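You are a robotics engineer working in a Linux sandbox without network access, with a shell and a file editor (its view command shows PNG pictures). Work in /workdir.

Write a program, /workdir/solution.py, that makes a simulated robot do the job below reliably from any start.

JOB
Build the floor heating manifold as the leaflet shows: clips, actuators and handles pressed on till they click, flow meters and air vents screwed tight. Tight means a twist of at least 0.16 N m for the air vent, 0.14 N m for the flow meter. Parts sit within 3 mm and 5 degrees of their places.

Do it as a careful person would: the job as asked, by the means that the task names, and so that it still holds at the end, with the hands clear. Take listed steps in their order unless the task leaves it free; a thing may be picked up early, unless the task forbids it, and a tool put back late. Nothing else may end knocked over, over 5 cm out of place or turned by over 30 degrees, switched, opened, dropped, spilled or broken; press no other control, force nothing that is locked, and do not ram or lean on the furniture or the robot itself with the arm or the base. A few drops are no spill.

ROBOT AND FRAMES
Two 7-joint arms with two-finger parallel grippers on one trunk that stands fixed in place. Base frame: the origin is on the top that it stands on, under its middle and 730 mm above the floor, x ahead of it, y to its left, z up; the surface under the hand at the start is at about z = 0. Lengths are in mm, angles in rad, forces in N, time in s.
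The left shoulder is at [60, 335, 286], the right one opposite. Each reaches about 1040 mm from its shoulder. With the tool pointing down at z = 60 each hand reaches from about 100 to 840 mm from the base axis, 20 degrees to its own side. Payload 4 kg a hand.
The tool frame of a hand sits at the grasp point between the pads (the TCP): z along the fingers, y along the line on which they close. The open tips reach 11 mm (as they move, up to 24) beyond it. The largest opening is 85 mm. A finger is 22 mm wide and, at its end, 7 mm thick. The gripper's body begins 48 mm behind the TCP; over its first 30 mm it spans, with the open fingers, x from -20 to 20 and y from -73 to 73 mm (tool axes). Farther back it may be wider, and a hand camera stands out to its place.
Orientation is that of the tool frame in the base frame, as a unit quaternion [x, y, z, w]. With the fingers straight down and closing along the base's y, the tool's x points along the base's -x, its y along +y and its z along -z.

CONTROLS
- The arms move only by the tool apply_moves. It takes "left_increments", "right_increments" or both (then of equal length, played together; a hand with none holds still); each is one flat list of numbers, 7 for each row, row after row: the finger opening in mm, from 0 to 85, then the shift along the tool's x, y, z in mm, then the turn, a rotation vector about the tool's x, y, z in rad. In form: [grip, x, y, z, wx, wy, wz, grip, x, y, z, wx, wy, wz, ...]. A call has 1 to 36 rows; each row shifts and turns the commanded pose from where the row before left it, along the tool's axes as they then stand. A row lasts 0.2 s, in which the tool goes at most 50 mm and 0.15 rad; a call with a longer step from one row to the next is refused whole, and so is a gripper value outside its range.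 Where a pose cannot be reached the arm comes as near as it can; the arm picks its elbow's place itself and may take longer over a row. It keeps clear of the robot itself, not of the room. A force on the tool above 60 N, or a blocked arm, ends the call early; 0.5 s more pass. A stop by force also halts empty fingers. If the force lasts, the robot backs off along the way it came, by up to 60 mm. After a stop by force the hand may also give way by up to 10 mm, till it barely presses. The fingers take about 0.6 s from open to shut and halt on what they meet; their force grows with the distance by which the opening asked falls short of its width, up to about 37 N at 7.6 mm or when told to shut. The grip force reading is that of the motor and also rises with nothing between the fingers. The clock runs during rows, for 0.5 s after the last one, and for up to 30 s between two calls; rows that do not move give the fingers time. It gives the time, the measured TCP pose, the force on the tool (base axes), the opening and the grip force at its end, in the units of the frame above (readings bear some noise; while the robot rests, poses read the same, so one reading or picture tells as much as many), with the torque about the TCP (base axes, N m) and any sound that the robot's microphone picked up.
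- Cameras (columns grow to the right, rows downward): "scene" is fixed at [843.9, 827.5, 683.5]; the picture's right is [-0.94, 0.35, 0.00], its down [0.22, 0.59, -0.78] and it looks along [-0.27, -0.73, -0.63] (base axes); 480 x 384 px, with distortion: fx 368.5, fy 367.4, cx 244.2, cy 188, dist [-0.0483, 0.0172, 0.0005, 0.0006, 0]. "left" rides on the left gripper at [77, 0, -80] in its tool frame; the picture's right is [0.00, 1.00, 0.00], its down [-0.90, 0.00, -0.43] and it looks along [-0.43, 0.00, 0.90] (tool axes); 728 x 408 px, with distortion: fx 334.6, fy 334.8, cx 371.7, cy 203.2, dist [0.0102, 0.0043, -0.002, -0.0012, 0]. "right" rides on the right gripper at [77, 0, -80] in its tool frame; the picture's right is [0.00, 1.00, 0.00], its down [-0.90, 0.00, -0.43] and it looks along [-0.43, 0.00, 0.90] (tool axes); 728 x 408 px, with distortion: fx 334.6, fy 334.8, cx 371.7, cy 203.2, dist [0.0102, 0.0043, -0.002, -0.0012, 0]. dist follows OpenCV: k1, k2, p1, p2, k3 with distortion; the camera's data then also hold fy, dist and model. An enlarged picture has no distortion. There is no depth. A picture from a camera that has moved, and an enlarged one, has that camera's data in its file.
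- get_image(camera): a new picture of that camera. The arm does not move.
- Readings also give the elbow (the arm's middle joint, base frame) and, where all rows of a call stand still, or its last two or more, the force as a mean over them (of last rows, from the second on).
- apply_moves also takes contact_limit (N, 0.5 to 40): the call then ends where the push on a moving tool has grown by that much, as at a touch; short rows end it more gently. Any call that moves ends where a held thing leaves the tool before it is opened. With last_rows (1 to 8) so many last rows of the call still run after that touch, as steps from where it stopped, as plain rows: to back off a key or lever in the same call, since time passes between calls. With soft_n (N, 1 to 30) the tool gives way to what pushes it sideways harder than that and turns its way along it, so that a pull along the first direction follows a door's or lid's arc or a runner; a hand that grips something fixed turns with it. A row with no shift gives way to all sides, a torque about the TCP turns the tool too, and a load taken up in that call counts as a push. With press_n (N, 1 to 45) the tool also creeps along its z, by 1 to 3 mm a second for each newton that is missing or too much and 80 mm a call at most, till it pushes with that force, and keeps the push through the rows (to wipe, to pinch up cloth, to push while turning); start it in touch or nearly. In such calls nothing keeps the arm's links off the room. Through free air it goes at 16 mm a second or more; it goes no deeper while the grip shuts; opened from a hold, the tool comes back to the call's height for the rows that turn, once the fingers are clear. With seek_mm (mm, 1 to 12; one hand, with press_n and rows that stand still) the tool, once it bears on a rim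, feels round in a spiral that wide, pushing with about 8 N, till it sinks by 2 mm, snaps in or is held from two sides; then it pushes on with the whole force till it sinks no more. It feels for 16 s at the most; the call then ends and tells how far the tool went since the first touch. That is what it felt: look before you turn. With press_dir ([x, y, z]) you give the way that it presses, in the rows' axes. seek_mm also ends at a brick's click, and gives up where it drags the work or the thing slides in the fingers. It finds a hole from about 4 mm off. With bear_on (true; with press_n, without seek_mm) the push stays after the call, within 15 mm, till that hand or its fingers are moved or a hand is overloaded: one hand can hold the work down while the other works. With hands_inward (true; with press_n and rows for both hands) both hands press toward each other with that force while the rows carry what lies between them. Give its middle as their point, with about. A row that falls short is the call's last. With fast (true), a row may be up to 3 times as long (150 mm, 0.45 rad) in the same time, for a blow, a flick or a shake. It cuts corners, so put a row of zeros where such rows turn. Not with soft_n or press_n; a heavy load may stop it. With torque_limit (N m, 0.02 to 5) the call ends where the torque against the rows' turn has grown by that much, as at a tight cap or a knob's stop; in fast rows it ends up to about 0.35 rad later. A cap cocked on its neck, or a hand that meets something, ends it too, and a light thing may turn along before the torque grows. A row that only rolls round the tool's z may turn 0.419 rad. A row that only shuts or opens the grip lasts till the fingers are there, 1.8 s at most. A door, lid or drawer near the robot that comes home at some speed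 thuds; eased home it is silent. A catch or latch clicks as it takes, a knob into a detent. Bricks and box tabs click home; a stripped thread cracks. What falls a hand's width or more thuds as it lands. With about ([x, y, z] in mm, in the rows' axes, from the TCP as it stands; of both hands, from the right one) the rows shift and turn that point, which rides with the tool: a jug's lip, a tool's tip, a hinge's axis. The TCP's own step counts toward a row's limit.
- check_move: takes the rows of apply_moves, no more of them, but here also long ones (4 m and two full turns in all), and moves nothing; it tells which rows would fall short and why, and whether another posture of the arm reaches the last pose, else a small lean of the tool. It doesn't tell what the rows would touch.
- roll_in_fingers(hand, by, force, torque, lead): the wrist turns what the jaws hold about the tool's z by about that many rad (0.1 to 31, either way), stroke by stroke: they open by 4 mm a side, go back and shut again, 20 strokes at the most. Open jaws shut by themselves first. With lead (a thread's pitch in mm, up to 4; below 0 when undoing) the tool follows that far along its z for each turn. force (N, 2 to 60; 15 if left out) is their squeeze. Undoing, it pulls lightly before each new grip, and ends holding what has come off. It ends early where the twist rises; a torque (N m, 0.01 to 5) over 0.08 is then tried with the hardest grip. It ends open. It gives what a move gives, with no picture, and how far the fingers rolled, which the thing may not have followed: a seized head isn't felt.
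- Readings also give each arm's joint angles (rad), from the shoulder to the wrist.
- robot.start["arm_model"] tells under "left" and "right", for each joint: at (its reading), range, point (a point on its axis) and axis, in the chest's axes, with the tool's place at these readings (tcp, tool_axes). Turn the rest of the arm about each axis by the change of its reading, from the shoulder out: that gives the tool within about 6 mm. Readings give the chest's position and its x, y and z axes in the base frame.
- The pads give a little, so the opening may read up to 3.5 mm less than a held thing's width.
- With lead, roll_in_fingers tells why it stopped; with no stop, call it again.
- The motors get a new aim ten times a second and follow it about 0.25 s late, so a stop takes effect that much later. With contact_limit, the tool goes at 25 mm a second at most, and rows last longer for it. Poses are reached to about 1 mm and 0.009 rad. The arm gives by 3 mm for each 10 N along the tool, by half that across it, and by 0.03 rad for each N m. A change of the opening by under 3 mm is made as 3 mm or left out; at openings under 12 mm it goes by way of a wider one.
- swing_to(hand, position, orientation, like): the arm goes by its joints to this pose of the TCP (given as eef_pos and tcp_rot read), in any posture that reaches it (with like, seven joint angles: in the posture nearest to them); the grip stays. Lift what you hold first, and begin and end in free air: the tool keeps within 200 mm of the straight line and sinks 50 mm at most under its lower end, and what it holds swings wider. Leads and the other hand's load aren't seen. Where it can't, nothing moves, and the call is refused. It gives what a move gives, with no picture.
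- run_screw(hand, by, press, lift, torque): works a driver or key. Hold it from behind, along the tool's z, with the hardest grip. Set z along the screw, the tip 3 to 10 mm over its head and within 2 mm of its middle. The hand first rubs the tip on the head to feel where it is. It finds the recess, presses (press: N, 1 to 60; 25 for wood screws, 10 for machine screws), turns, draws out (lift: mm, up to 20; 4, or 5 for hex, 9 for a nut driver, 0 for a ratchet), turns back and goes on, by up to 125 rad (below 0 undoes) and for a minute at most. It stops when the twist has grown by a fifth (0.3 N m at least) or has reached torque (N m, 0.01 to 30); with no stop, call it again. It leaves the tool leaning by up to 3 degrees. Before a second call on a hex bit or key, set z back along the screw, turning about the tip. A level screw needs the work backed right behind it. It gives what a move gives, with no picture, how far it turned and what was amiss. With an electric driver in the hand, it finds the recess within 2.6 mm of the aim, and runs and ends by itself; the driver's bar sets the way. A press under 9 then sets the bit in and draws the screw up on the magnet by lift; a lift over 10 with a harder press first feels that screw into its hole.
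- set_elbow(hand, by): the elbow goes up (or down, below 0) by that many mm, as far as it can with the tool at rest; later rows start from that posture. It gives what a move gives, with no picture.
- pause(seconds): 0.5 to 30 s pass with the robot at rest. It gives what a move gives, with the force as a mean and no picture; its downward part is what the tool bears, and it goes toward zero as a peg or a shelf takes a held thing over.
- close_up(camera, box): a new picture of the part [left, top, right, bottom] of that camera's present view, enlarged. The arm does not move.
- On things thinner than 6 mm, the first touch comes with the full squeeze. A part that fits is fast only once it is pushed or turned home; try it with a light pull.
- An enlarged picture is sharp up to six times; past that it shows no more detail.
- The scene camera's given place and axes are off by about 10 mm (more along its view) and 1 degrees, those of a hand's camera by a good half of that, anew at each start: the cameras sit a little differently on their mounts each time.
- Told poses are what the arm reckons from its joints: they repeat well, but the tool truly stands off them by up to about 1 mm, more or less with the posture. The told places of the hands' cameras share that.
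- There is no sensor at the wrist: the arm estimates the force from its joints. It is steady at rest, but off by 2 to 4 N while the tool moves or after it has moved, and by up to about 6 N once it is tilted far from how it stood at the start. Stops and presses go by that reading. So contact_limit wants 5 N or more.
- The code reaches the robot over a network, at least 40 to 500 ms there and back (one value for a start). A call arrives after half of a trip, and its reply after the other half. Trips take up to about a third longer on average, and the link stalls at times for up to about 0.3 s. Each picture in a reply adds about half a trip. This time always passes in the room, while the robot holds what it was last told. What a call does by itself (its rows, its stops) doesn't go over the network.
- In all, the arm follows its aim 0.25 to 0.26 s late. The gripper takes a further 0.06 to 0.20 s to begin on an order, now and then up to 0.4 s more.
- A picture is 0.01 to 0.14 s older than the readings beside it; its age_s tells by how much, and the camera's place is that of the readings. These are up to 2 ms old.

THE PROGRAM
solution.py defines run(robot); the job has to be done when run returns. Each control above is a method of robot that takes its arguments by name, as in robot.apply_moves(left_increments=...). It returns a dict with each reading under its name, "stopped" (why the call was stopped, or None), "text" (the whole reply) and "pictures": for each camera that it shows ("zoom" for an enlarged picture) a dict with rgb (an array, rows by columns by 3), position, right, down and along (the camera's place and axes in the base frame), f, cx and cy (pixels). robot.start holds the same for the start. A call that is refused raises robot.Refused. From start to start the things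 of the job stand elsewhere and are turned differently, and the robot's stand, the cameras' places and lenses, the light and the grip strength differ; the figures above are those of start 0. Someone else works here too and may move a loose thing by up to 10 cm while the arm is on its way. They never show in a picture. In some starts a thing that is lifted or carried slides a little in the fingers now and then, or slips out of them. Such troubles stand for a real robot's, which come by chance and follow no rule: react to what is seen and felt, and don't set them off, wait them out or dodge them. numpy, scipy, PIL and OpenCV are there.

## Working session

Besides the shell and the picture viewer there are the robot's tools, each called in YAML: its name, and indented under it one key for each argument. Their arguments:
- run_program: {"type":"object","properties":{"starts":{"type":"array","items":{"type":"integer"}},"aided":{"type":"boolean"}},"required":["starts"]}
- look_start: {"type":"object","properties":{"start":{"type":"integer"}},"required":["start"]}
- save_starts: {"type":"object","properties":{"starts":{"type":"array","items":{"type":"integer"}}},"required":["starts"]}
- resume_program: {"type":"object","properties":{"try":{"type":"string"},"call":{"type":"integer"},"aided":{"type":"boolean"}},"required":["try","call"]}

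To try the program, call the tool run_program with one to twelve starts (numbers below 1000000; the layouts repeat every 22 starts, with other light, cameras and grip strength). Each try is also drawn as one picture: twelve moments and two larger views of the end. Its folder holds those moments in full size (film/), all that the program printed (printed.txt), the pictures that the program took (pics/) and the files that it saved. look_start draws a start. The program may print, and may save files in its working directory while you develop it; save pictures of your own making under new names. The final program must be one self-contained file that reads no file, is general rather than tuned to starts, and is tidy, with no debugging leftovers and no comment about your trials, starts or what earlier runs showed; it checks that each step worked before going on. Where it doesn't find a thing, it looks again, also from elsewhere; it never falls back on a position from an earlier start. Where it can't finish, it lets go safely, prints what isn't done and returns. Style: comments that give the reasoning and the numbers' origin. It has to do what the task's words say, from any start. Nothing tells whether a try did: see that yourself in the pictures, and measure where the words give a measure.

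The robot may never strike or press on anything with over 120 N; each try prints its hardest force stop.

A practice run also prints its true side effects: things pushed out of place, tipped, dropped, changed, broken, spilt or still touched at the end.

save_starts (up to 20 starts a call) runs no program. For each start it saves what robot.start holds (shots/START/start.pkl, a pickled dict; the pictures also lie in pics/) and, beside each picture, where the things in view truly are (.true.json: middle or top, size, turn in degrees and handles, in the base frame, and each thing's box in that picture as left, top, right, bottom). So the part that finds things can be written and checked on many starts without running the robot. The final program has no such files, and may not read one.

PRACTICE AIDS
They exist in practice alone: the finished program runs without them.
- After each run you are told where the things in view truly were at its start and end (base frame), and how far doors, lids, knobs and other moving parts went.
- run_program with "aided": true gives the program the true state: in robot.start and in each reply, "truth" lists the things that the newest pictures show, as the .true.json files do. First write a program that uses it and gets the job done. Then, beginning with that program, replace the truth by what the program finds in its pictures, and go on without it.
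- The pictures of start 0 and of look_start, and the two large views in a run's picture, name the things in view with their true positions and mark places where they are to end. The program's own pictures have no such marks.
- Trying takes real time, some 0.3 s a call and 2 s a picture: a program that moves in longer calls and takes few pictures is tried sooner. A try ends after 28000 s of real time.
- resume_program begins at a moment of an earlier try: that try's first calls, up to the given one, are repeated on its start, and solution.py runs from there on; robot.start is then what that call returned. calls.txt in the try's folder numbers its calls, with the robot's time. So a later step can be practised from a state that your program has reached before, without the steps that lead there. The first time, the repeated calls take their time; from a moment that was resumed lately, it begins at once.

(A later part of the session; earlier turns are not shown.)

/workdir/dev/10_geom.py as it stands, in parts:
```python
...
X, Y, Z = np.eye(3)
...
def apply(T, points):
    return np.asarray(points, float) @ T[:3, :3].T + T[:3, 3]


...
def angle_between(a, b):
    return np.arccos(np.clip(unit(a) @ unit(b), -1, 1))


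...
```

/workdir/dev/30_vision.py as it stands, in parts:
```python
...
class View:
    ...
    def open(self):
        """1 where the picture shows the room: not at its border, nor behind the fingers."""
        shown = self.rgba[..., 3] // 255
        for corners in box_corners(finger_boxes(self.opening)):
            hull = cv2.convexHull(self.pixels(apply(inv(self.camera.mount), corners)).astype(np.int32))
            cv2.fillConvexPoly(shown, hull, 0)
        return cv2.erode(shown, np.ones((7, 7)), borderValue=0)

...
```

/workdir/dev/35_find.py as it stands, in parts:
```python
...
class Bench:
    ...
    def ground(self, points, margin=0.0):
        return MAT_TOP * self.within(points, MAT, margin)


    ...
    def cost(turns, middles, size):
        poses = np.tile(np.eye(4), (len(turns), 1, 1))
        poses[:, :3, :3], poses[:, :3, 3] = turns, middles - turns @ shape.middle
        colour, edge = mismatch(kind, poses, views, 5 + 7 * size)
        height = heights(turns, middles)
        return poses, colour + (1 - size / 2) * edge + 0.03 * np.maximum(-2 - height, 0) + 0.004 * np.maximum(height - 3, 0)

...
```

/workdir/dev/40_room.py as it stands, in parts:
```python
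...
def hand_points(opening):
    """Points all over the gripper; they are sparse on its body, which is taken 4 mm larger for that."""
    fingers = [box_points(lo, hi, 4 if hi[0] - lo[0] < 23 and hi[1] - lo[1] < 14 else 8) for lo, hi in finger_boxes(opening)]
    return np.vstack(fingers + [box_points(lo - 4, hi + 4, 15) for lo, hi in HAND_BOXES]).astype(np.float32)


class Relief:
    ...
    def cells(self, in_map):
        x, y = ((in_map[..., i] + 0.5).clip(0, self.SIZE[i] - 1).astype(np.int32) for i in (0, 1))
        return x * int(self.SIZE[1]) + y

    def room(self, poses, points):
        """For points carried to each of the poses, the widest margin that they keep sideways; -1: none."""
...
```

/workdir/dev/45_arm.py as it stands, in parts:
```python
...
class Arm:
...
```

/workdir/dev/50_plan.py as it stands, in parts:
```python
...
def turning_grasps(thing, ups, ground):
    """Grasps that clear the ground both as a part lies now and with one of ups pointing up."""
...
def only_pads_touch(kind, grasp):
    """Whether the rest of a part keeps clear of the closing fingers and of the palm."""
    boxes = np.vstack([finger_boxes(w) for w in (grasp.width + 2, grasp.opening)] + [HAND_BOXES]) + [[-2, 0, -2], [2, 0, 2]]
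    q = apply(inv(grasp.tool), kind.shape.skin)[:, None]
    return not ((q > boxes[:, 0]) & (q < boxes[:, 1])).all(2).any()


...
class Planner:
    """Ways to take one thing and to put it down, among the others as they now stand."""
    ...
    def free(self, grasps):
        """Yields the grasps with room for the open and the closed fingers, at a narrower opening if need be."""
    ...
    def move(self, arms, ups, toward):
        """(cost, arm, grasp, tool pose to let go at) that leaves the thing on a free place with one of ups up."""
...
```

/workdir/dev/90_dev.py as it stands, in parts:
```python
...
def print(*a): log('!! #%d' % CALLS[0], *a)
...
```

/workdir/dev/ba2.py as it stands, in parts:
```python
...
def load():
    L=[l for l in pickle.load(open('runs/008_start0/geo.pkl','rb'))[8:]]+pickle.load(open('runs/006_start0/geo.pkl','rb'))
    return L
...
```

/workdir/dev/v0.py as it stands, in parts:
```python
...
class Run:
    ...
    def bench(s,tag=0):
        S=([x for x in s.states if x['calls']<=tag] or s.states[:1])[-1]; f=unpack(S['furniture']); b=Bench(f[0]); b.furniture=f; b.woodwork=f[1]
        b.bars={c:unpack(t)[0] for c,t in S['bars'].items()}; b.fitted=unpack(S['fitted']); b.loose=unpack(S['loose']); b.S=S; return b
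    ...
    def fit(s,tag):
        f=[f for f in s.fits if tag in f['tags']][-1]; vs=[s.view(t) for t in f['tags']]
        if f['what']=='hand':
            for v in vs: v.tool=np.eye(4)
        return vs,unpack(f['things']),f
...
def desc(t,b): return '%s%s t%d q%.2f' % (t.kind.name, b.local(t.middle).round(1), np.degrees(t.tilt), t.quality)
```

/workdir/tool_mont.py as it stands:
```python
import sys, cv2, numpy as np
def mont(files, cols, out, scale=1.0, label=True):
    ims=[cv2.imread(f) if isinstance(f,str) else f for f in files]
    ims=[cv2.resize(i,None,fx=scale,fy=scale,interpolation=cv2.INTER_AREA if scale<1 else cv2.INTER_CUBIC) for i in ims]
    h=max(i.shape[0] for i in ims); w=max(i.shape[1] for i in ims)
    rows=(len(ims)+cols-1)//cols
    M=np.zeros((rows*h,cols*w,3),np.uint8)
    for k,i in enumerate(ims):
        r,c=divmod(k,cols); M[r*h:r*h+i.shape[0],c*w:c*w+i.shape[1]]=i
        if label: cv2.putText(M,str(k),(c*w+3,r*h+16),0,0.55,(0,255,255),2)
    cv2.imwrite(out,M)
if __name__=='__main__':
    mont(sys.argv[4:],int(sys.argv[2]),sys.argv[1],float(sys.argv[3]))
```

```bash
cd /workdir; cat dev/90_dev.py build.py lg.sh show.py dev/v0.py dev/t9.py; ls runs; ls dev
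```

```text
# ======== development harness ========
import pickle, time, traceback
np.set_printoptions(precision=1, suppress=True, linewidth=200)
LOG = open('log.txt', 'w', buffering=1); CALLS = [0]; VIEWS = []; JOB = [None]; LAST = [85]; PICS = [0]
BEGUN = time.time(); TIMES = {}
_print = print
def log(*a): _print(*a, file=LOG)
def print(*a): log('!! #%d' % CALLS[0], *a)
KINDS = {k.name: k for k in [*LOOSE, *BARS.values(), PLATE, WOODWORK, LEAFLET, TRUNK]}
def pack(ts): return [(t.kind.name, t.T.tolist(), float(t.quality)) for t in ts]
def unpack(ts):
    out = []
    for n, T, q in ts:
        out.append(Thing(KINDS[n], np.array(T))); out[-1].quality = q
    return out
def desc(t):
    b = JOB[0].bench
    return '%s%s t%d q%.2f' % (t.kind.name, b.local(t.middle) if b else '', np.degrees(t.tilt), t.quality)
class Spy:
    def __init__(s, r): s.r = r; s.start = r.start; s.Refused = r.Refused
    def __getattr__(s, name):
        def call(**kw):
            CALLS[0] += 1
            t0 = time.time()
            try: d = getattr(s.r, name)(**kw); TIMES[name] = TIMES.get(name, 0) + time.time() - t0
            except s.Refused as e:
                a = JOB[0].arms[kw.get('hand') == 'right']; CALLS[0] -= 1
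                log('   REFUSED', name, e, a.joints.round(2).tolist(), np.round(kw.get('like', 0), 2).tolist(), a.tool[:3, 3], np.array(kw.get('position', 0))); raise
            TIMES['sim'] = d.get('clock', TIMES.get('sim', 0))
            side = kw.get('hand') or ('left' if 'left_increments' in kw else 'right' if 'right_increments' in kw else None)
            opts = {k: v for k, v in kw.items() if k not in ('left_increments', 'right_increments', 'hand', 'position', 'orientation', 'like')}
            shut = name == 'apply_moves' and len(kw[side + '_increments']) == 7 and kw[side + '_increments'][0] == 0 and not any(kw[side + '_increments'])
            if side and ((opts and opts != {'contact_limit': 8}) or d['stopped'] or d.get('heard') or (shut and LAST[0] != 0)):
                b = JOB[0].bench; p = np.array(d[side + '_eef_pos'])
                extra = ' | '.join(l for l in d['text'].split('\n') if not l.startswith(('left', 'right', 'clock', 'chest', 'truth')))
                extra = 'STOP' if 'force on the tool changed' in extra and 'heard' not in extra else extra[:420]
                log('   #%d' % CALLS[0], name[:5], side[0], opts, b.local(p) if b else p, 'F', np.array(d[side + '_contact_force']), 'Mz %.2f' % d[side + '_ft_torque'][2], 'w', d[side + '_opening'], extra)
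            if name == 'apply_moves': LAST[0] = kw[side + '_increments'][0]
            return d
        return call
def wrap_method(cls, name, before=None, after=None):
    f = getattr(cls, name)
    def g(*a, **k):
        if before: before(*a, **k)
        r = f(*a, **k)
        if after: after(r, *a, **k)
        return r
    setattr(cls, name, g)
def state(j):
    b = j.bench
    return dict(cams=[(a.camera.mount.tolist(), a.camera.mat.tolist()) for a in j.arms], grips=[a.grip for a in j.arms], busy=[j.arms.index(a) for a in j.busy],
                furniture=pack(b.furniture), bars={c: pack([t]) for c, t in b.bars.items()}, fitted=pack(b.fitted), loose=pack(b.loose),
                bars_to_do=list(j.bars_to_do), to_do=[SEATS.index(s) for s in j.to_do], calls=CALLS[0],
                loads=[a.load and (pack([a.load]), (a.grasp.tool.tolist(), a.grasp.width, a.grasp.opening)) for a in j.arms])
def restore(j, S):
    for a, (m, mat), g, l in zip(j.arms, S['cams'], S['grips'], S['loads']):
        a.camera.mount, a.camera.mat, a.grip = np.array(m), np.array(mat), g
        if l: a.load = unpack(l[0])[0]; a.grasp = Grasp(np.array(l[1][0]), *l[1][1:])
    j.busy = [j.arms[i] for i in S['busy']]; f = unpack(S['furniture']); j.bench = b = Bench(f[0]); b.furniture = f; b.woodwork = f[1]
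    b.bars = {c: unpack(t)[0] for c, t in S['bars'].items()}; b.fitted = unpack(S['fitted']); b.loose = unpack(S['loose'])
    j.bars_to_do = S['bars_to_do']; j.to_do = [SEATS[i] for i in S['to_do']]; CALLS[0] = S['calls']
    for a in j.arms: a.whole = View(j.robot.get_image(camera=a.side)['pictures'][a.side], a.camera, a.tool[:3, 3], a.opening)
def checkpoint(j, what):
    log('== #%d %s (cpu %.0f, pics %d, %.0f s, sim %.0f)' % (CALLS[0], what, time.process_time(), PICS[0], time.time() - BEGUN, TIMES.get('sim', 0)))
    with open('states.txt', 'a') as f: f.write(repr(state(j)) + '\n')
def saw(v, arm, *a, **k):
    PICS[0] += 1; v.tag = CALLS[0]
    with open('views.pkl', 'ab') as f:
        pickle.dump(dict(tag=v.tag, side=arm.side, tool=v.tool, opening=float(v.opening), f=v.f, centre=v.centre, scale=v.scale, mount=arm.camera.mount, mat=arm.camera.mat,
                         png=cv2.imencode('.png', v.rgba)[1].tobytes()), f)
def record(what, views, things, **more):
    with open('fits.pkl', 'ab') as f: pickle.dump(dict(what=what, tags=[v.tag for v in views], things=pack(things), **more), f)
wrap_method(Arm, 'look', after=saw)
wrap_method(Job, 'survey', after=lambda r, j: log('survey', j.bench.frame[:3, 3], '%.1f' % np.degrees(yaw_of(j.bench.frame)), [desc(t) for t in [*j.bench.bars.values(), j.bench.furniture[-1]]], '\n  ' + '; '.join(map(desc, j.bench.loose))))
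wrap_method(Job, 'lay_bar', before=lambda j, c: checkpoint(j, 'bar ' + c))
wrap_method(Job, 'fetch', before=lambda j, s: checkpoint(j, 'fetch %s' % s))
wrap_method(Job, 'mount', before=lambda j, a, s: checkpoint(j, 'mount %s' % s))
def updated(r, j, views, centre, radius, *a):
    near = [t for t in j.bench.loose if np.linalg.norm((t.middle - centre)[:2]) < radius]
    record('update', views, near, centre=centre)
    if radius < 200: log('  #%d update' % CALLS[0], j.bench.local(centre)[:2], '; '.join(map(desc, sorted(near, key=lambda t: np.linalg.norm(t.middle - centre)))))
wrap_method(Job, 'update', after=updated)
wrap_method(Job, 'take', before=lambda j, a, t, g: log('  take', a.side[0], desc(t), 'w%d/%d c%.1f lean %d z %.1f' % (g.width, g.opening, g.cost, np.degrees(angle_between((t.T @ g.tool)[:3, 2], -Z)) * np.sign((t.T @ g.tool)[2, 0]), (t.T @ g.tool)[2, 3])))
wrap_method(Job, 'put_down', before=lambda j, a, T: log('  put', j.bench.local(T[:3, 3]), 'lean %d' % (np.degrees(angle_between(T[:3, 2], -Z)) * np.sign(T[2, 0])), 'tilt %d' % np.degrees(Thing(a.load.kind, T @ a.load.T).tilt)))
_refine = refine
def refine(thing, views, others=(), **o):
    T0 = thing.T; m0 = thing.middle; q = _refine(thing, views, others, **o)
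    if len(views) == 1 and 'doubt' in o:
        inhand = np.allclose(views[0].tool, np.eye(4)); K = np.eye(4) if inhand else JOB[0].bench.frame
        record('hand' if inhand else 'one', views, [thing], before=T0)
        log('   #%d %s %s q%.2f' % (CALLS[0], 'hand' if inhand else 'see', thing.kind.name, q), (thing.middle - m0) @ K[:3, :3], np.degrees(rotvec(thing.T @ inv(T0))))
    return q
_fit = fit
def fit(thing, views, *a, **k):
    m0 = thing.middle; q = _fit(thing, views, *a, **k)
    if len(a) == 3 and len(views) == 1:
        record('one', views, [thing]); log('   #%d local bar %.2f' % (CALLS[0], q), (thing.middle - m0) @ JOB[0].bench.frame[:3, :3])
    return q
wrap_method(Arm, 'swing', before=lambda a, T, q: log('   swing', a.side[0], a.joints, q, 'off %.1f' % np.linalg.norm(a.tool[:3, 3] - T[:3, 3])))
def run(robot):
    j = JOB[0] = Job(Spy(robot))
    try:
        if RESUME: restore(j, RESUME)
        EXTRA(j)
    except Exception:
        log(''.join(l for l in traceback.format_exc().splitlines(True) if l.startswith('  File') or not l.startswith(' '))[-900:])
    import resource; log('== end #%d cpu %.0f pics %d' % (CALLS[0], time.process_time(), PICS[0]), {k: int(v) for k, v in TIMES.items()}, resource.getrusage(0).ru_maxrss // 1000, 'MB')
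def EXTRA(j): j.work()
RESUME = None
"""build.py [final] | [RUN CALL] [extra.py]"""
import sys,glob,ast
a=sys.argv[1:]
parts=[open(f).read().strip('\n') for f in sorted(glob.glob('dev/[0-8][0-9]_*.py'))]
s=parts[0]+'\n\n'+'\n\n\n'.join(parts[1:])+'\n'
if a[:1]!=['final']:
    s+='\n\n'+open('dev/90_dev.py').read()
    for x in a:
        if x.endswith('.py'): s+=open(x).read()
    if a and not a[0].endswith('.py'):
        S=[l for l in open(f'runs/{a[0]}/states.txt') if f"'calls': {a[1]}," in l][-1]
        s+='RESUME = '+S
open('solution.py','w').write(s); compile(s,'s','exec'); print(len(s.split('\n')),'lines')
d=${1:-$(ls -d /workdir/runs/* | tail -1)}; echo $d; cut -c1-${W:-330} $d/log.txt
"""show.py RUN scale cols tag... : views with their fits"""
exec(open('dev/v0.py').read())
r=Run(sys.argv[1]); ims=[]
for tag in map(int,sys.argv[4:]):
    try:
        vs,ts,f=r.fit(tag); ims+=[draw(v,ts,2.5) for v in vs if v.tag==tag or (f['what']=='update' and tag==f['tags'][-1])]
    except IndexError: ims.append(draw(r.view(tag),[]))
mont(ims,int(sys.argv[3]),'v/m1.png',float(sys.argv[2]))
# offline access to a run's views and fits
import sys,pickle,time,glob,ast; sys.path.insert(0,'.')
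for f in sorted(glob.glob('dev/[0-8][0-9]_*.py')): exec(compile(open(f).read(),f,'exec'))
from tool_mont import mont
np.set_printoptions(precision=2,suppress=True,linewidth=170)
KINDS = {k.name: k for k in [*LOOSE, *BARS.values(), PLATE, WOODWORK, LEAFLET, TRUNK]}
def unpack(ts):
    out = []
    for n, T, q in ts:
        out.append(Thing(KINDS[n], np.array(T))); out[-1].quality = q
    return out
def many(f):
    out=[]
    with open(f,'rb') as h:
        while True:
            try: out.append(pickle.load(h))
            except EOFError: return out
class Run:
    def __init__(s,name):
        s.d='runs/'+name; s.raw={v['tag']:v for v in many(s.d+'/views.pkl')}; s.fits=many(s.d+'/fits.pkl')
        try: s.states=[ast.literal_eval(l.replace('np.float64','').replace('np.int64','')) for l in open(s.d+'/states.txt')]
        except FileNotFoundError: s.states=[]
    def bench(s,tag=0):
        S=([x for x in s.states if x['calls']<=tag] or s.states[:1])[-1]; f=unpack(S['furniture']); b=Bench(f[0]); b.furniture=f; b.woodwork=f[1]
        b.bars={c:unpack(t)[0] for c,t in S['bars'].items()}; b.fitted=unpack(S['fitted']); b.loose=unpack(S['loose']); b.S=S; return b
    def view(s,tag,final=True):
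        r=s.raw[tag]; v=View.__new__(View); c=Camera(); c.mount,c.mat=r['mount'],r['mat']
        if final and s.states: c.mount,c.mat=map(np.array,s.bench(tag).S['cams'][r['side']=='right'])
        v.tool,v.camera,v.opening,v.f,v.centre,v.scale=r['tool'],c,r['opening'],r['f'],r['centre'],r['scale']
        v.rgba=cv2.imdecode(np.frombuffer(r['png'],'u1'),-1); v.tag=tag; return v
    def fit(s,tag):
        f=[f for f in s.fits if tag in f['tags']][-1]; vs=[s.view(t) for t in f['tags']]
        if f['what']=='hand':
            for v in vs: v.tool=np.eye(4)
        return vs,unpack(f['things']),f
def outl(t,view,sp):
    sh=t.kind.shape
    if None in sh.colours and t.kind in (WOODWORK,LEAFLET): sh=Shape([('red',c) for _,c in sh.solids])
    o=outline(sh,inv(view.pose)@t.T,sp)
    return [] if o is None else view.project(apply(t.T,o[0])).clip(-999,2000)
def draw(view,things,sp=3,col=(0,255,0),k=1):
    im=cv2.resize(view.rgba[:,:,2::-1],None,fx=k,fy=k,interpolation=cv2.INTER_CUBIC); im=(255*(im/255.)**0.8).astype('u1')
    for t in things:
        for p in outl(t,view,sp): cv2.circle(im,tuple(np.round(((p+.5)*k-.5)*16).astype(int)),12,col,-1,cv2.LINE_AA,4)
    return im
def crop(view,P,things=(),size=90,out=240):
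    c=view.project(np.array(P,float)); h=size/2*view.f/np.linalg.norm(view.pose[:3,3]-P); sc=out/(2*h)
    M=np.array([[sc,0,out/2-sc*c[0]],[0,sc,out/2-sc*c[1]]])
    im=cv2.warpAffine(np.ascontiguousarray(view.rgba[:,:,2::-1]),M,(out,out),flags=cv2.INTER_CUBIC); im=(255*(im/255.)**0.7).astype('u1')
    for t in things:
        for p in outl(t,view,size/45): cv2.circle(im,tuple(np.round((M@[*p,1])*16).astype(int)),12,(0,255,0),-1,cv2.LINE_AA,4)
    return im
def desc(t,b): return '%s%s t%d q%.2f' % (t.kind.name, b.local(t.middle).round(1), np.degrees(t.tilt), t.quality)
exec(open('dev/t0.py').read())
for f in ('40_room','45_arm','50_plan'): exec(compile(open(f'dev/{f}.py').read(),f,'exec'))
import os
class R: start=pickle.load(open('shots/0/start.pkl','rb'))
arms=[Arm(R,s) for s in ('left','right')]
kinds={k.name:k for k in [*LOOSE,LEAFLET]}
for s in map(int,sys.argv[1:]):
    S=calibrated(s); B=Bench(S['plate']); K=B.frame
    if not os.path.exists(f'dev/found{s}.pkl'):
        known=[B.plate]+[Thing(BARS[c],K@shift(0,v,66)) for c,v in (('red',-128.5),('blue',-194.5))]
        lf=find_leaflet(S['get']('area')+S['get']('plate'),B)[0]; known.append(lf); allf=[]
        for side,sg in (('left',1),('right',-1)):
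            allf+=find_parts(S['get']('area',side),B,apply(K,[sg*380,0,0]),340,known+allf)
        pickle.dump([(t.kind.name,t.T,t.quality) for t in allf+[lf]],open(f'dev/found{s}.pkl','wb'))
    F=pickle.load(open(f'dev/found{s}.pkl','rb'))
    B.furniture.append(Thing(LEAFLET,F[-1][1])); B.loose=[Thing(kinds[n],T) for n,T,q in F[:-1] if q>.48]
    B.bars={c:Thing(BARS[c],K@shift(0,v,77)) for c,v in BAR_Y.items()}
    for t in B.loose:
        t0=time.time(); 
        if t.kind.fold==ROUND: t.T=t.T@turn(Z,np.arctan2(-t.T[2,0],t.T[2,1]))
        P=Planner(B,t); how='top'; r=P.picks(arms,top_grasps(t.kind)) if t.tilt<.5 else None; r=r and r[0]
        if not r: how='stand'; r=P.move(arms,Z,K[:3,3])
        if not r and len(t.kind.sides): how='LAY'; r=P.move(arms,t.kind.sides,K[:3,3])
        o='%d %-16s %s t%3d %.1fs '%(s,t.kind.name,B.local(t.middle).round(),np.degrees(t.tilt),time.time()-t0)
        if r:
            g=r[2]; T=t.T@g.tool; o+='%s c%.1f/%.1f %s w%d/%d lean %d'%(how,r[0],g.cost,r[1].side[0],g.width,g.opening,np.degrees(angle_between(T[:3,2],-Z))*np.sign(T[2,0]))
            if len(r)>3: o+=' -> %d at %s'%(np.degrees(angle_between(r[3][:3,2],-Z))*np.sign(r[3][2,0]),B.local(r[3][:3,3]).round())
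        else: o+='NONE'
        print(o)
002_start1
003_start0
004_start0
005_start0
006_start0
007_start0
008_start0
009_start0
009_start1
009_start2
009_start3
009_start4
009_start5
009_start6
009_start7
009_start8
009_start9
010_start0
011_start0
012_start0
013_start0
014_start0
015_start0
016_start0
017_start0
018_start0
00_head.py
10_geom.py
20_parts.py
30_vision.py
35_find.py
40_room.py
45_arm.py
50_plan.py
60_job.py
90_dev.py
ba.py
ba2.py
base0.py
c1.py
c2.py
cal.pkl
cal0.pkl
col.pkl
d1.py
d2.py
d3.py
d4.py
dimfit.py
e1.py
found0.pkl
found1.pkl
found2.pkl
found3.pkl
found4.pkl
found5.pkl
found6.pkl
found7.pkl
found8.pkl
found9.pkl
orth.py
t0.py
t1.py
t10.py
t2.py
t3.py
t4.py
t5.py
t6.py
t6b.py
t7.py
t8.py
t9.py
v0.py
views0.pkl
x0.py
x1.py
```

```bash
cd /workdir; W=260 sh lg.sh runs/018_start0 | head -70; cat dev/t10.py; ls runs/018_start0 runs/018_start0/film
```

```text
runs/018_start0
== #179 fetch clip at 110 mm on the flow bar (cpu 0, pics 0, 5 s, sim 0)
  #186 update [-456.  -239.3] clip[-456.4 -238.8    9. ] t90 q0.62; clip[-467.3 -169.2   21.1] t160 q0.67; blue handle[-360.2 -228.1   24. ] t90 q0.77
  take r clip[-456.4 -238.8    9. ] t90 q0.62 w48/64 c2.3 lean -29 z 33.4
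   #189 see clip q0.67 [-0.  -0.4 -0.1] [-0.  -0.  -0.2]
   #191 apply r {} [-448.3 -234.1   33.3] F [1.1 0.2 0.5] Mz 0.03 w 48.5 
  put [-581.1 -107.8   23.5] lean 60 tilt 0
   #194 hand clip q0.64 [-0.5 -0.2  0.5] [-0.1 -0.2 -0.1]
   #194 hand clip q0.65 [ 3.1 -0.  -1.6] [-0.  -0.2  0. ]
   #194 hand clip q0.66 [ 6.  -0.2 -2.8] [-0.1 -0.5 -0.2]
   #196 apply r {'contact_limit': 5} [-580.9 -108.4   23.9] F [-1.8 -5.2  0.4] Mz 0.19 w 48.5 STOP
  take r clip[-559.8 -120.6   14. ] t0 q0.55 w48/64 c0.3 lean 0 z 28.0
   #200 see clip q0.71 [ 0.2  0.2 -0.3] [0.  0.  0.2]
   #202 apply r {} [-559.4 -120.1   28.3] F [ 1.  -1.3  1.7] Mz 0.12 w 48.5 
== #203 mount clip at 110 mm on the flow bar (cpu 4, pics 6, 106 s, sim 455)
   #205 hand clip q0.76 [-0.8 -0.   0.7] [-0.2  1.5  0.2]
   #205 hand clip q0.76 [-1.  -0.  -3.2] [-0.2  1.4  0.2]
   #205 hand clip q0.13 [-0.2  0.  -0.4] [-0.  -1.3  0. ]
   #206 local bar 0.48 [ 0.4 -0.2  0. ]
   #208 apply r {'contact_limit': 5} [110.2  47.6  84.8] F [ 2.2 -0.8  4.1] Mz 0.03 w 48.5 STOP
   #209 apply r {'press_n': 25} [110.7  47.1  84.6] F [ 0.  -6.3 24.4] Mz 0.03 w 48.5 
   #210 apply r {'press_n': 36} [110.2  47.3  83.6] F [ -3.5 -11.9  36.2] Mz -0.05 w 48.5 heard: snap
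   #211 apply r {'press_n': 2} [110.3  47.3  83.6] F [ 1.7 -2.   8.9] Mz -0.03 w 48.5 
   #215 see clip q0.82 [ 0.4 -0.5  0.4] [ 0.1 -0.3 -0. ]
== #215 fetch red handle at -193 mm on the flow bar (cpu 4, pics 9, 171 s, sim 474)
   swing r [-0.1  0.8 -0.6  1.4  0.5  1.1 -0.1] [ 0.   0.7 -0.4  1.4  0.3  1.   0. ] off 2.7
  #224 update [-270.8 -125.9] red handle[-271.  -125.8   23.5] t90 q0.83; clip[-258.1 -219.2   24. ] t89 q0.69; actuator[-290.1  -31.6   40. ] t0 q0.75
  take r red handle[-271.  -125.8   23.5] t90 q0.83 w52/68 c3.4 lean -30 z 40.9
   #227 see red handle q0.88 [ 0.2 -0.   0. ] [-0.   0.   0.2]
   #229 apply r {} [-258.6 -130.5   41.2] F [ 2.1 -0.1  1. ] Mz -0.14 w 52.1 
  put [-276.8 -124.5   39.1] lean 60 tilt 0
   #232 hand red handle q0.83 [-1.2 -0.1  1. ] [ 0.  -2.1 -0.1]
   #232 hand red handle q0.84 [ 1.7 -0.1 -0.3] [ 0.  -2.5 -0.1]
   #232 hand red handle q0.78 [ 5.1 -0.1 -2.8] [ 0.   2.7 -0.1]
   #234 apply r {'contact_limit': 5} [-277.6 -124.9   40.5] F [-2.4 -4.1  4.2] Mz -0.37 w 52.1 
  take r red handle[-259.4 -119.9   27. ] t0 q0.55 w17/35 c0.3 lean 0 z 43.0
   #239 see red handle q0.83 [ 0.  -0.2  0.1] [0.  0.  1.1]
   #241 apply r {} [-258.7 -120.3   43.9] F [ 3.6 -2.4  2.7] Mz 0.07 w 16.8 
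== #242 mount red handle at -193 mm on the flow bar (cpu 8, pics 15, 287 s, sim 534)
   #243 apply r {} [-232.3  -82.3  145.4] F [ 1.5 -3.7  1.5] Mz 0.05 w 0.0 stopped in row 5 (right hand): the held thing left the tool; the commanded pose is now the measured one
!! #243 red handle at -193 mm on the flow bar: a move was stopped: stopped in row 5 (right hand): the held thing left the tool; the commanded pose is now the measured one
  #251 update [-232.3  -82.3] actuator[-290.   -31.8   40. ] t0 q0.69; red handle[-301.2 -128.    23.5] t90 q0.84; actuator[-252.7   10.7   34. ] t90 q0.67; clip[-258.1 -219.2   24. ] t89 q0.69
== #251 fetch red handle at -193 mm on the flow bar (cpu 12, pics 18, 319 s, sim 551)
  #257 update [-301.2 -128. ] red handle[-301.2 -127.7   23.5] t89 q0.83; actuator[-290.2  -31.8   40. ] t0 q0.65; clip[-257.8 -218.9   24. ] t89 q0.69
  take r red handle[-301.2 -127.7   23.5] t89 q0.83 w52/68 c0.8 lean 0 z 39.6
   #260 see red handle q0.88 [0.5 0.1 0.3] [-0.  -0.   0.2]
   #262 apply r {} [-300.  -126.    40.8] F [ 0.  -0.1  1.6] Mz 0.01 w 52.1 
  put [-318.3 -119.    39.6] lean 0 tilt 90
   #265 hand red handle q0.77 [-1.5 -0.1  0.4] [ 0.2 -2.  -0.3]
   #265 hand red handle q0.77 [-1.7 -0.1 -3.3] [ 0.2 -2.6 -0.3]
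   #265 hand red handle q0.12 [ 1.4 -0.1 -0.8] [-0. -2.  0.]
   #267 apply r {'contact_limit': 5} [-319.9 -118.9   40.8] F [ 0.5 -0.3  4.6] Mz 0.11 w 52.1 
  #276 update [-321.2 -119.6] red handle[-322.3 -119.9   23.5] t90 q0.82; actuator[-290.3  -31.7   40. ] t0 q0.75
  take r red handle[-322.3 -119.9   23.5] t90 q0.82 w52/68 c0.8 lean 0 z 39.6
   #279 see red handle q0.88 [0.4 0.3 0.4] [-0.  -0.   0.1]
   #282 apply r {} [-321.2 -117.7   42.1] F [2.6 0.4 3. ] Mz -0.05 w 52.1 
  put [-318.3 -119.    39.6] lean 0 tilt 90
   #285 hand red handle q0.79 [-0.8 -0.1  0.1] [ 0.2 -3.2 -0.3]
   #285 hand red handle q0.78 [-1.  -0.1 -3.6] [ 0.2 -3.4 -0.3]
   #285 hand red handle q0.15 [ 2.6 -0.  -1.5] [-0.  0. -0.]
   #287 apply r {'contact_limit': 5} [-319.6 -118.4   42.2] F [-0.4 -2.2  4.7] Mz 0.04 w 52.1 
  #296 update [-320.9 -119.1] red handle[-321.4 -119.1   23.5] t90 q0.82; actuator[-290.1  -31.7   40. ] t0 q0.76
  take r red handle[-321.4 -119.1   23.5] t90 q0.82 w52/68 c0.8 lean 0 z 39.6
   #299 see red handle q0.87 [0.2 0.1 0.4] [-0.  -0.   0.2]
   #301 apply r {} [-320.4 -117.1   41.2] F [-0.1 -1.6  2.3] Mz -0.01 w 52.1 
  put [-318.3 -119.    39.6] lean 0 tilt 90
   #304 hand red handle q0.78 [-0.9 -0.1  0.4] [ 0.2 -2.8 -0.4]
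   #304 hand red handle q0.78 [-1.1 -0.1 -3.4] [ 0.2 -3.1 -0.4]
   #304 hand red handle q0.13 [ 2.5 -0.1 -1.3] [-0.   0.4  0. ]
   #306 apply r {'contact_limit': 5} [-319.5 -119.1   41.1] F [ 1.1 -1.9  6.1] Mz -0.04 w 52.1 
sys_argv=__import__('sys').argv; idx=[int(x) for x in sys_argv[2:]]; del sys_argv[2:]
exec(open('dev/t9.py').read().split("    for t in B.loose:")[0])
for i in idx:
    t=B.loose[i]
    if t.kind.fold==ROUND: t.T=t.T@turn(Z,np.arctan2(-t.T[2,0],t.T[2,1]))
    P=Planner(B,t); ground=B.ground(apply(t.T,t.kind.shape.corners)).min()
    G=turning_grasps(t,Z[None],ground); F=list(P.free(G)); print(t.kind.name,len(G),len(F),'low',apply(t.T,t.kind.shape.corners)[:,2].min(),t.T[:3,2])
    def sh(g):
        T=t.T@g.tool; return 'c%.1f w%d/%d lean %d at %s pads %d room %d %d ik %.1f %.1f'%(g.cost,g.width,g.opening,np.degrees(angle_between(T[:3,2],-Z))*np.sign(T[2,0]),g.tool[:3,3].round(),only_pads_touch(t.kind,g),P.others.room(T,hand_points(int(g.width)))[0],P.all.room(T,hand_points(g.opening))[0],arms[0].cost(T),arms[1].cost(T))
    for g in G[:6]: print('  G',sh(g))
    for g in F[:3]: print('  F',sh(g))
    print([(round(c,1),B.local(p).round()[:2].tolist()) for c,p in P.spots(arms[1],K[:3,3])][:5])
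runs/018_start0:
calls.txt
film
film.png
fits.pkl
log.txt
pics
printed.txt
solution.py
states.txt
views.pkl

runs/018_start0/film:
00_403s.png
01_476s.png
02_562s.png
03_625s.png
04_730s.png
05_856s.png
06_1002s.png
07_1179s.png
08_1380s.png
09_1530s.png
10_1792s.png
11_2024s.png
```

View /workdir/start0/pics/000_scene.png

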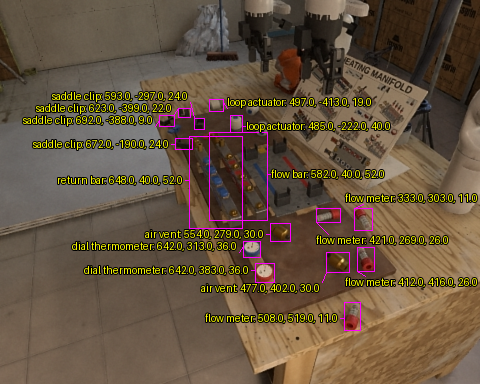

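```bash
cd /workdir; cat > dev/t11.py <<'E'
exec(open('dev/v0.py').read())
class R: start=pickle.load(open('shots/0/start.pkl','rb'))
arms=[Arm(R,s) for s in ('left','right')]
r=Run('018_start0'); B=r.bench(251)
vs,ts,f=r.fit(276)
t=[x for x in ts if x.kind.name=='red handle'][0]
B.loose=[x for x in B.loose if x.kind.name!='red handle']+[t]
print(desc(t,B), t.T[:3,:3])
P=Planner(B,t); ground=B.ground(apply(t.T,t.kind.shape.corners)).min()
G=turning_grasps(t,Z[None],ground); F=list(P.free(G)); print(t.kind.name,len(G),len(F),'low',apply(t.T,t.kind.shape.corners)[:,2].min(),t.T[:3,2])
def sh(g):
    T=t.T@g.tool; return 'c%.1f w%d/%d lean %d at %s pads %d room %d %d ik %.1f %.1f'%(g.cost,g.width,g.opening,np.degrees(angle_between(T[:3,2],-Z))*np.sign(T[2,0]),g.tool[:3,3].round(),only_pads_touch(t.kind,g),P.others.room(T,hand_points(int(g.width)))[0],P.all.room(T,hand_points(g.opening))[0],arms[0].cost(T),arms[1].cost(T))
for g in G[:26]: print('  G',sh(g))
for g in F[:3]: print('  F',sh(g))
print(P.move(arms,Z,B.frame[:3,3]))
E
OMP_NUM_THREADS=1 python3 dev/t11.py
```

```text
red handle[-322.3 -119.9   23.5] t90 q0.82 [[ 0.87 -0.   -0.5 ]
 [ 0.5  -0.    0.87]
 [-0.   -1.   -0.  ]]
red handle 11 0 low 15.0 [-0.5   0.87 -0.  ]
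  G c2.9 w52/68 lean 49 at [  0. -16.  27.] pads 1 room -1 -1 ik 0.1 0.1
  G c3.1 w52/68 lean -29 at [  0. -17.  24.] pads 1 room -1 -1 ik 0.1 0.0
  G c3.1 w52/68 lean 54 at [  0. -15.  28.] pads 1 room -1 -1 ik 0.2 0.1
  G c3.5 w52/68 lean 49 at [  0. -17.  28.] pads 1 room -1 -1 ik 0.1 0.1
  G c3.5 w52/68 lean -35 at [  0. -17.  26.] pads 1 room -1 -1 ik 0.1 0.0
  G c3.5 w52/68 lean -39 at [  0. -19.  25.] pads 1 room -1 -1 ik 0.1 0.0
  G c3.6 w52/68 lean 59 at [  0. -14.  30.] pads 1 room -1 -1 ik 0.2 0.2
  G c3.6 w52/68 lean 54 at [  0. -16.  30.] pads 1 room -1 -1 ik 0.2 0.1
  G c3.6 w52/68 lean 59 at [  0. -16.  27.] pads 1 room -1 -1 ik 0.2 0.2
  G c3.9 w52/68 lean 59 at [  0. -15.  32.] pads 1 room -1 -1 ik 0.2 0.2
  G c3.9 w52/68 lean -39 at [  0. -17.  28.] pads 1 room -1 -1 ik 0.1 0.0
None
```

```bash
cd /workdir; cat >> dev/t11.py <<'E'
for g in G[:4]:
    T=t.T@g.tool; pts=hand_points(int(g.width)); q=apply(P.others.to_map@T,pts); h=P.others.maps[0].ravel()[P.others.cells(q)]
    d=q[:,2]-h; i=np.argsort(d)[:3]; print(d[i], pts[i].tolist(), (q[i]+[-900,-480,0]).round().tolist(), h[i])
E
OMP_NUM_THREADS=1 python3 dev/t11.py | tail -4
```

```text
[-23.24 -19.55 -19.2 ] [[-63.0, 0.0, -87.0], [-63.0, 0.0, -126.0], [-63.0, 14.5, -100.0]] [[-217.0, -59.0, 47.0], [-191.0, -44.0, 72.0], [-215.0, -42.0, 56.0]] [70.39 91.77 74.71]
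[-30.25 -24.6  -22.3 ] [[105.0, 0.0, -84.4000015258789], [105.0, 0.0, -72.0], [105.0, -13.0, -72.0]] [[-196.0, -48.0, 62.0], [-202.0, -51.0, 51.0], [-208.0, -39.0, 51.0]] [91.76 75.37 73.07]
[-40.24 -34.79 -30.76] [[-63.0, 0.0, -113.0], [-63.0, 0.0, -87.0], [-63.0, 0.0, -100.0]] [[-197.0, -48.0, 52.0], [-215.0, -58.0, 37.0], [-206.0, -53.0, 44.0]] [91.76 71.4  74.83]
[-26.6  -22.96 -18.03] [[-63.0, 0.0, -113.0], [-63.0, 0.0, -87.0], [-63.0, 0.0, -100.0]] [[-198.0, -48.0, 65.0], [-215.0, -58.0, 48.0], [-207.0, -53.0, 57.0]] [91.76 71.4  74.82]
```

```bash
cd /workdir; grep -h -B3 -A3 "roll_" runs/01[5-7]_start0/log.txt | cut -c1-700 | head -30; cat runs/018_start0/printed.txt | head -5; tail -3 runs/018_start0/log.txt | cut -c1-300; cat dev/e1.py; cat shots/0/pics/*scene*.true.json 2>/dev/null | head -c 1500; ls shots shots/0 shots/0/*
```

```text
   #301 hand flow meter q0.61 [-1.2  0.4  0.1] [-0.1  1.3  0. ]
   #303 see flow bar q0.23 [-0.2 -0.7  0. ] [0. 0. 0.]
   #305 apply l {'contact_limit': 5} [ 74.1  47.8 132.6] F [-0.8  1.4  0.7] Mz 0.07 w 15.6 STOP
   #306 roll_ l {'by': 31, 'force': 20, 'torque': 0.25, 'lead': 1.5} [ 74.5  47.5 128. ] F [ 0.4  1.2 -0.4] Mz 0.02 w 24.5 fingers rolled: 17.977 | strokes: 6
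   #307 roll_ l {'by': 31, 'force': 20, 'torque': 0.25, 'lead': 1.5} [ 75.5  47.4 127.7] F [ 0.2  1.3 -1. ] Mz -0.04 w 24.5 fingers rolled: 0.733 | strokes: 3 | stopped: the twist at the wrist rose to the torque asked for
== end #309 cpu 13 pics 22 {'get_image': 12, 'apply_moves': 210, 'swing_to': 219, 'pause': 37, 'close_up': 8, 'roll_in_fingers': 307} 303 MB
<run_path>.Stuck: red handle at -193 mm on the flow bar: gave up

== end #1063 cpu 154 pics 228 {'get_image': 124, 'sim': 2023, 'apply_moves': 2966, 'close_up': 77, 'swing_to': 3} 303 MB
def EXTRA(j):
    for seat in [SEATS[1], SEATS[14], SEATS[8]]:
        j.persist(seat, lambda: j.mount(j.fetch(seat), seat)); j.to_do.remove(seat)
    a = j.busy[0]; a.slide(raised(a.aim, a.aim[2,3]*0 + 123 - a.aim[2,3]), 5, contact_limit=8)
    for tq in (0.4, 0.6, 0.9):
        a.note(j.robot.roll_in_fingers(hand=a.side, by=3, force=20, torque=tq, lead=1.5))
{"time_s": 0.0, "things": [{"name": "flow bar", "centre": [582.0, 40.0, 52.0], "size": [377.0, 30.0, 68.0], "yaw": 90.0, "tilt": 0, "foot_top_z": [18.0, 86.0], "box": [209, 132, 267, 220]}, {"name": "dial thermometer", "centre": [642.0, 383.0, 36.0], "size": [38.0, 38.0, 32.0], "yaw": 90.0, "tilt": 0, "foot_top_z": [20.0, 52.0], "box": [255, 263, 274, 282]}, {"name": "return bar", "centre": [648.0, 40.0, 52.0], "size": [377.0, 30.0, 68.0], "yaw": 90.0, "tilt": 0, "foot_top_z": [18.0, 86.0], "box": [189, 136, 242, 228]}, {"name": "dial thermometer", "centre": [642.0, 313.0, 36.0], "size": [38.0, 38.0, 32.0], "yaw": 90.0, "tilt": 0, "foot_top_z": [20.0, 52.0], "box": [243, 241, 260, 257]}, {"name": "saddle clip", "centre": [623.0, -399.0, 22.0], "size": [18.0, 48.0, 28.0], "yaw": 18.0, "tilt": 160, "foot_top_z": [0.0, 44.0], "box": [178, 108, 190, 117]}, {"name": "saddle clip",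 "centre": [692.0, -388.0, 9.0], "size": [18.0, 48.0, 28.0], "yaw": 155.0, "tilt": 90, "foot_top_z": [0.0, 18.0], "box": [159, 115, 174, 126]}, {"name": "saddle clip", "centre": [593.0, -297.0, 24.0], "size": [18.0, 48.0, 28.0], "yaw": -21.0, "tilt": 90, "foot_top_z": [15.0, 33.0], "box": [194, 118, 204, 129]}, {"name": "saddle clip", "centre": [672.0, -190.0, 24.0], "size": [18.0, 48.0, 28.0], "yaw": 29.0, "tilt": 90, "foot_top_z": [15.0, 33.0], "box": [175, 138, 192, 149]}, {"name": "flow meter", "centre": [333.0, 303.0, 11.0], "size": [25.0, 25.0, 56.0], "yaw": 172.0, "tilt": 97, "foot_top_z": [-7.0, 2shots/0/start.pkl

shots:
0
1
10
11
12
13
14
15
16
17
18
19
2
3
4
5
6
7
8
9

shots/0:
pics
start.pkl

shots/0/pics:
000_left.json
000_left.png
000_left.true.json
000_right.json
000_right.png
000_right.true.json
000_scene.json
000_scene.png
000_scene.true.json
```

```bash
cd /workdir; grep -c "take" runs/018_start0/log.txt; grep '!!' runs/018_start0/log.txt | cut -c1-150; grep -h "hand " runs/018_start0/log.txt | awk 'NR%3==1' | cut -c1-90 | awk '{print $6,$7,$8,$9}' | tr '\n' ';' | cut -c1-1800; echo; python3 - <<'E'
import json
for s in range(20):
    t=json.load(open(f'/workdir/shots/{s}/pics/000_scene.true.json'))['things']
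    print(s,[ (x['name'][:6],x['yaw'],x['tilt']) for x in t if 'thermo' in x['name'] or 'bar' in x['name']])
E
```

```text
46
!! #243 red handle at -193 mm on the flow bar: a move was stopped: stopped in row 5 (right hand): the held thing left the tool; the commanded pose is 
!! #384 red handle at -193 mm on the flow bar: no red handle could be stood up
!! #520 red handle at -193 mm on the flow bar: no red handle could be stood up
!! #655 red handle at -193 mm on the flow bar: no red handle could be stood up
!! #794 red handle at -193 mm on the flow bar: no red handle could be stood up
!! #929 red handle at -193 mm on the flow bar: no red handle could be stood up
!! #1063 red handle at -193 mm on the flow bar: no red handle could be stood up
-0.2 0.5] [-0.1 -0.2;-0. 0.7] [-0.2 1.5;[-1.2 -0.1 1. ];[-1.5 -0.1 0.4] [;[-0.8 -0.1 0.1] [;[-0.9 -0.1 0.4] [;[-0.6 -0.2 0.3] [-0.1;[-0.9 -0. 0.4] [;[-0.2 -0.1 -0.1] [;[-0. -0.2 -0.1] [-0.1;[-0. -0.1 0. ];[-0.1 -0.1 -0.1] [-0.1;[-0.9 -0.1 0.5] [;[-0.7 -0.2 0.4] [;[ 0.1 -0.1 -0.2];[-0.2 -0.1 -0.1] [-0.1;[-0.7 -0.2 0.5] [;[-0.9 -0.2 0.5] [-0.1;[-0.4 -0.2 0.4] [-0.1;[-0.8 -0.1 0.6] [;[-0.3 -0.1 -0.1] [;[ 0. -0.1 0.1];[-0.5 -0.2 0.1] [-0.3;[-0.8 -0.2 0.3] [;[-0.7 -0.2 0.2] [-0.3;[-0.5 -0.2 0.5] [-0.2;[-0.4 -0.2 0.3] [-0.1;[-0.4 -0.2 -0. ];[-0.4 -0.2 -0.1] [-0.1;[-0.2 -0.2 -0.2] [-0.2;[-0.8 -0.1 0.5] [;[-0.8 -0.2 0.4] [-0.3;[-0.7 -0.2 0.3] [-0.3;[-0.2 -0.1 -0.3] [;[ 0. -0.1 -0.2];[ 0.1 -0.2 -0.1];[ 0.3 -0.2 -0.2];[-0.4 -0.1 0.5] [;[ 0.1 -0.1 -0.2];[-0.1 -0.1 -0. ];[-0.1 -0.1 -0.1] [-0.1;[-0.3 -0.2 -0.1] [-0.;[-0.1 -0.2 -0.3] [-0.4;[ 0.3 -0.2 -0.2];[-0.1 -0.2 -0.4] [-0.4;

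0 [('flow b', 90.0, 0), ('dial t', 90.0, 0), ('return', 90.0, 0), ('dial t', 90.0, 0)]
1 [('flow b', 90.0, 0), ('dial t', 90.0, 0), ('return', 90.0, 0), ('dial t', 90.0, 0)]
2 [('flow b', 90.0, 0), ('dial t', 90.0, 0), ('return', 90.0, 0), ('dial t', 90.0, 0)]
3 [('flow b', 90.0, 0), ('dial t', 90.0, 0), ('return', 90.0, 0), ('dial t', 90.0, 0)]
4 [('flow b', 90.0, 0), ('dial t', 90.0, 0), ('return', 90.0, 0), ('dial t', 90.0, 0)]
5 [('flow b', 90.0, 0), ('dial t', 90.0, 0), ('return', 90.0, 0), ('dial t', 90.0, 0)]
6 [('flow b', 45.0, 0), ('dial t', 45.0, 0), ('return', 45.0, 0), ('dial t', 45.0, 0)]
7 [('flow b', 90.0, 0), ('dial t', 90.0, 0), ('return', 90.0, 0), ('dial t', 90.0, 0)]
8 [('flow b', 90.0, 0), ('dial t', 90.0, 0), ('return', 90.0, 0), ('dial t', 90.0, 0)]
9 [('flow b', 90.0, 0), ('dial t', 90.0, 0), ('return', 90.0, 0), ('dial t', 90.0, 0)]
10 [('flow b', 90.0, 0), ('dial t', 90.0, 0), ('return', 90.0, 0), ('dial t', 90.0, 0)]
11 [('flow b', 90.0, 0), ('dial t', 90.0, 0), ('return', 90.0, 0), ('dial t', 90.0, 0)]
12 [('flow b', 90.0, 0), ('dial t', 90.0, 0), ('return', 90.0, 0), ('dial t', 90.0, 0)]
13 [('flow b', 90.0, 0), ('dial t', 90.0, 0), ('return', 90.0, 0), ('dial t', 90.0, 0)]
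14 [('flow b', 90.0, 0), ('dial t', 90.0, 0), ('return', 90.0, 0), ('dial t', 90.0, 0)]
15 [('flow b', 90.0, 0), ('dial t', 90.0, 0), ('return', 90.0, 0), ('dial t', 90.0, 0)]
16 [('flow b', 90.0, 0), ('dial t', 90.0, 0), ('return', 90.0, 0), ('dial t', 90.0, 0)]
17 [('flow b', 90.0, 0), ('dial t', 90.0, 0), ('return', 90.0, 0), ('dial t', 90.0, 0)]
18 [('flow b', 90.0, 0), ('dial t', 90.0, 0), ('return', 90.0, 0), ('dial t', 90.0, 0)]
19 [('flow b', 90.0, 0), ('dial t', 90.0, 0), ('return', 90.0, 0), ('dial t', 90.0, 0)]
```

```bash
free -m; cat /sys/fs/cgroup/memory.max /sys/fs/cgroup/memory.peak /sys/fs/cgroup/cpu.max 2>/dev/null; nproc; df -h /workdir | tail -1; du -sh /workdir/runs/018_start0/* | sort -h | tail -4; ps aux --sort=-rss | head -5 | cut -c1-200; cd /workdir; python3 -c "
import resource,numpy,cv2
from scipy.spatial import ConvexHull
from scipy.spatial.transform import Rotation
print(resource.getrusage(0).ru_maxrss//1000)"
```

```text
               total        used        free      shared  buff/cache   available
Mem:            3984         319        3553          13         334        3665
Swap:              0           0           0
2
/dev/vda        252G  2.4G   79G   3% /
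1.2M	/workdir/runs/018_start0/film.png
2.9M	/workdir/runs/018_start0/film
80M	/workdir/runs/018_start0/pics
88M	/workdir/runs/018_start0/views.pkl
USER       PID %CPU %MEM    VSZ   RSS TTY      STAT START   TIME COMMAND
root         1  0.2  0.3  65432 13280 ?        S<Ll 10:43   1:40 /process_api --firecracker-init --addr 0.0.0.0:2024 --max-ws-buffer-size 32768 --block-local-connections --log-vsock-port 5002 --contro
agent      450  0.0  0.1   6204  5220 ?        Ss   10:44   0:00 bash /dev/fd/3
agent     5278  0.0  0.1   7112  4236 ?        R    23:45   0:00 ps aux --sort=-rss
78
```

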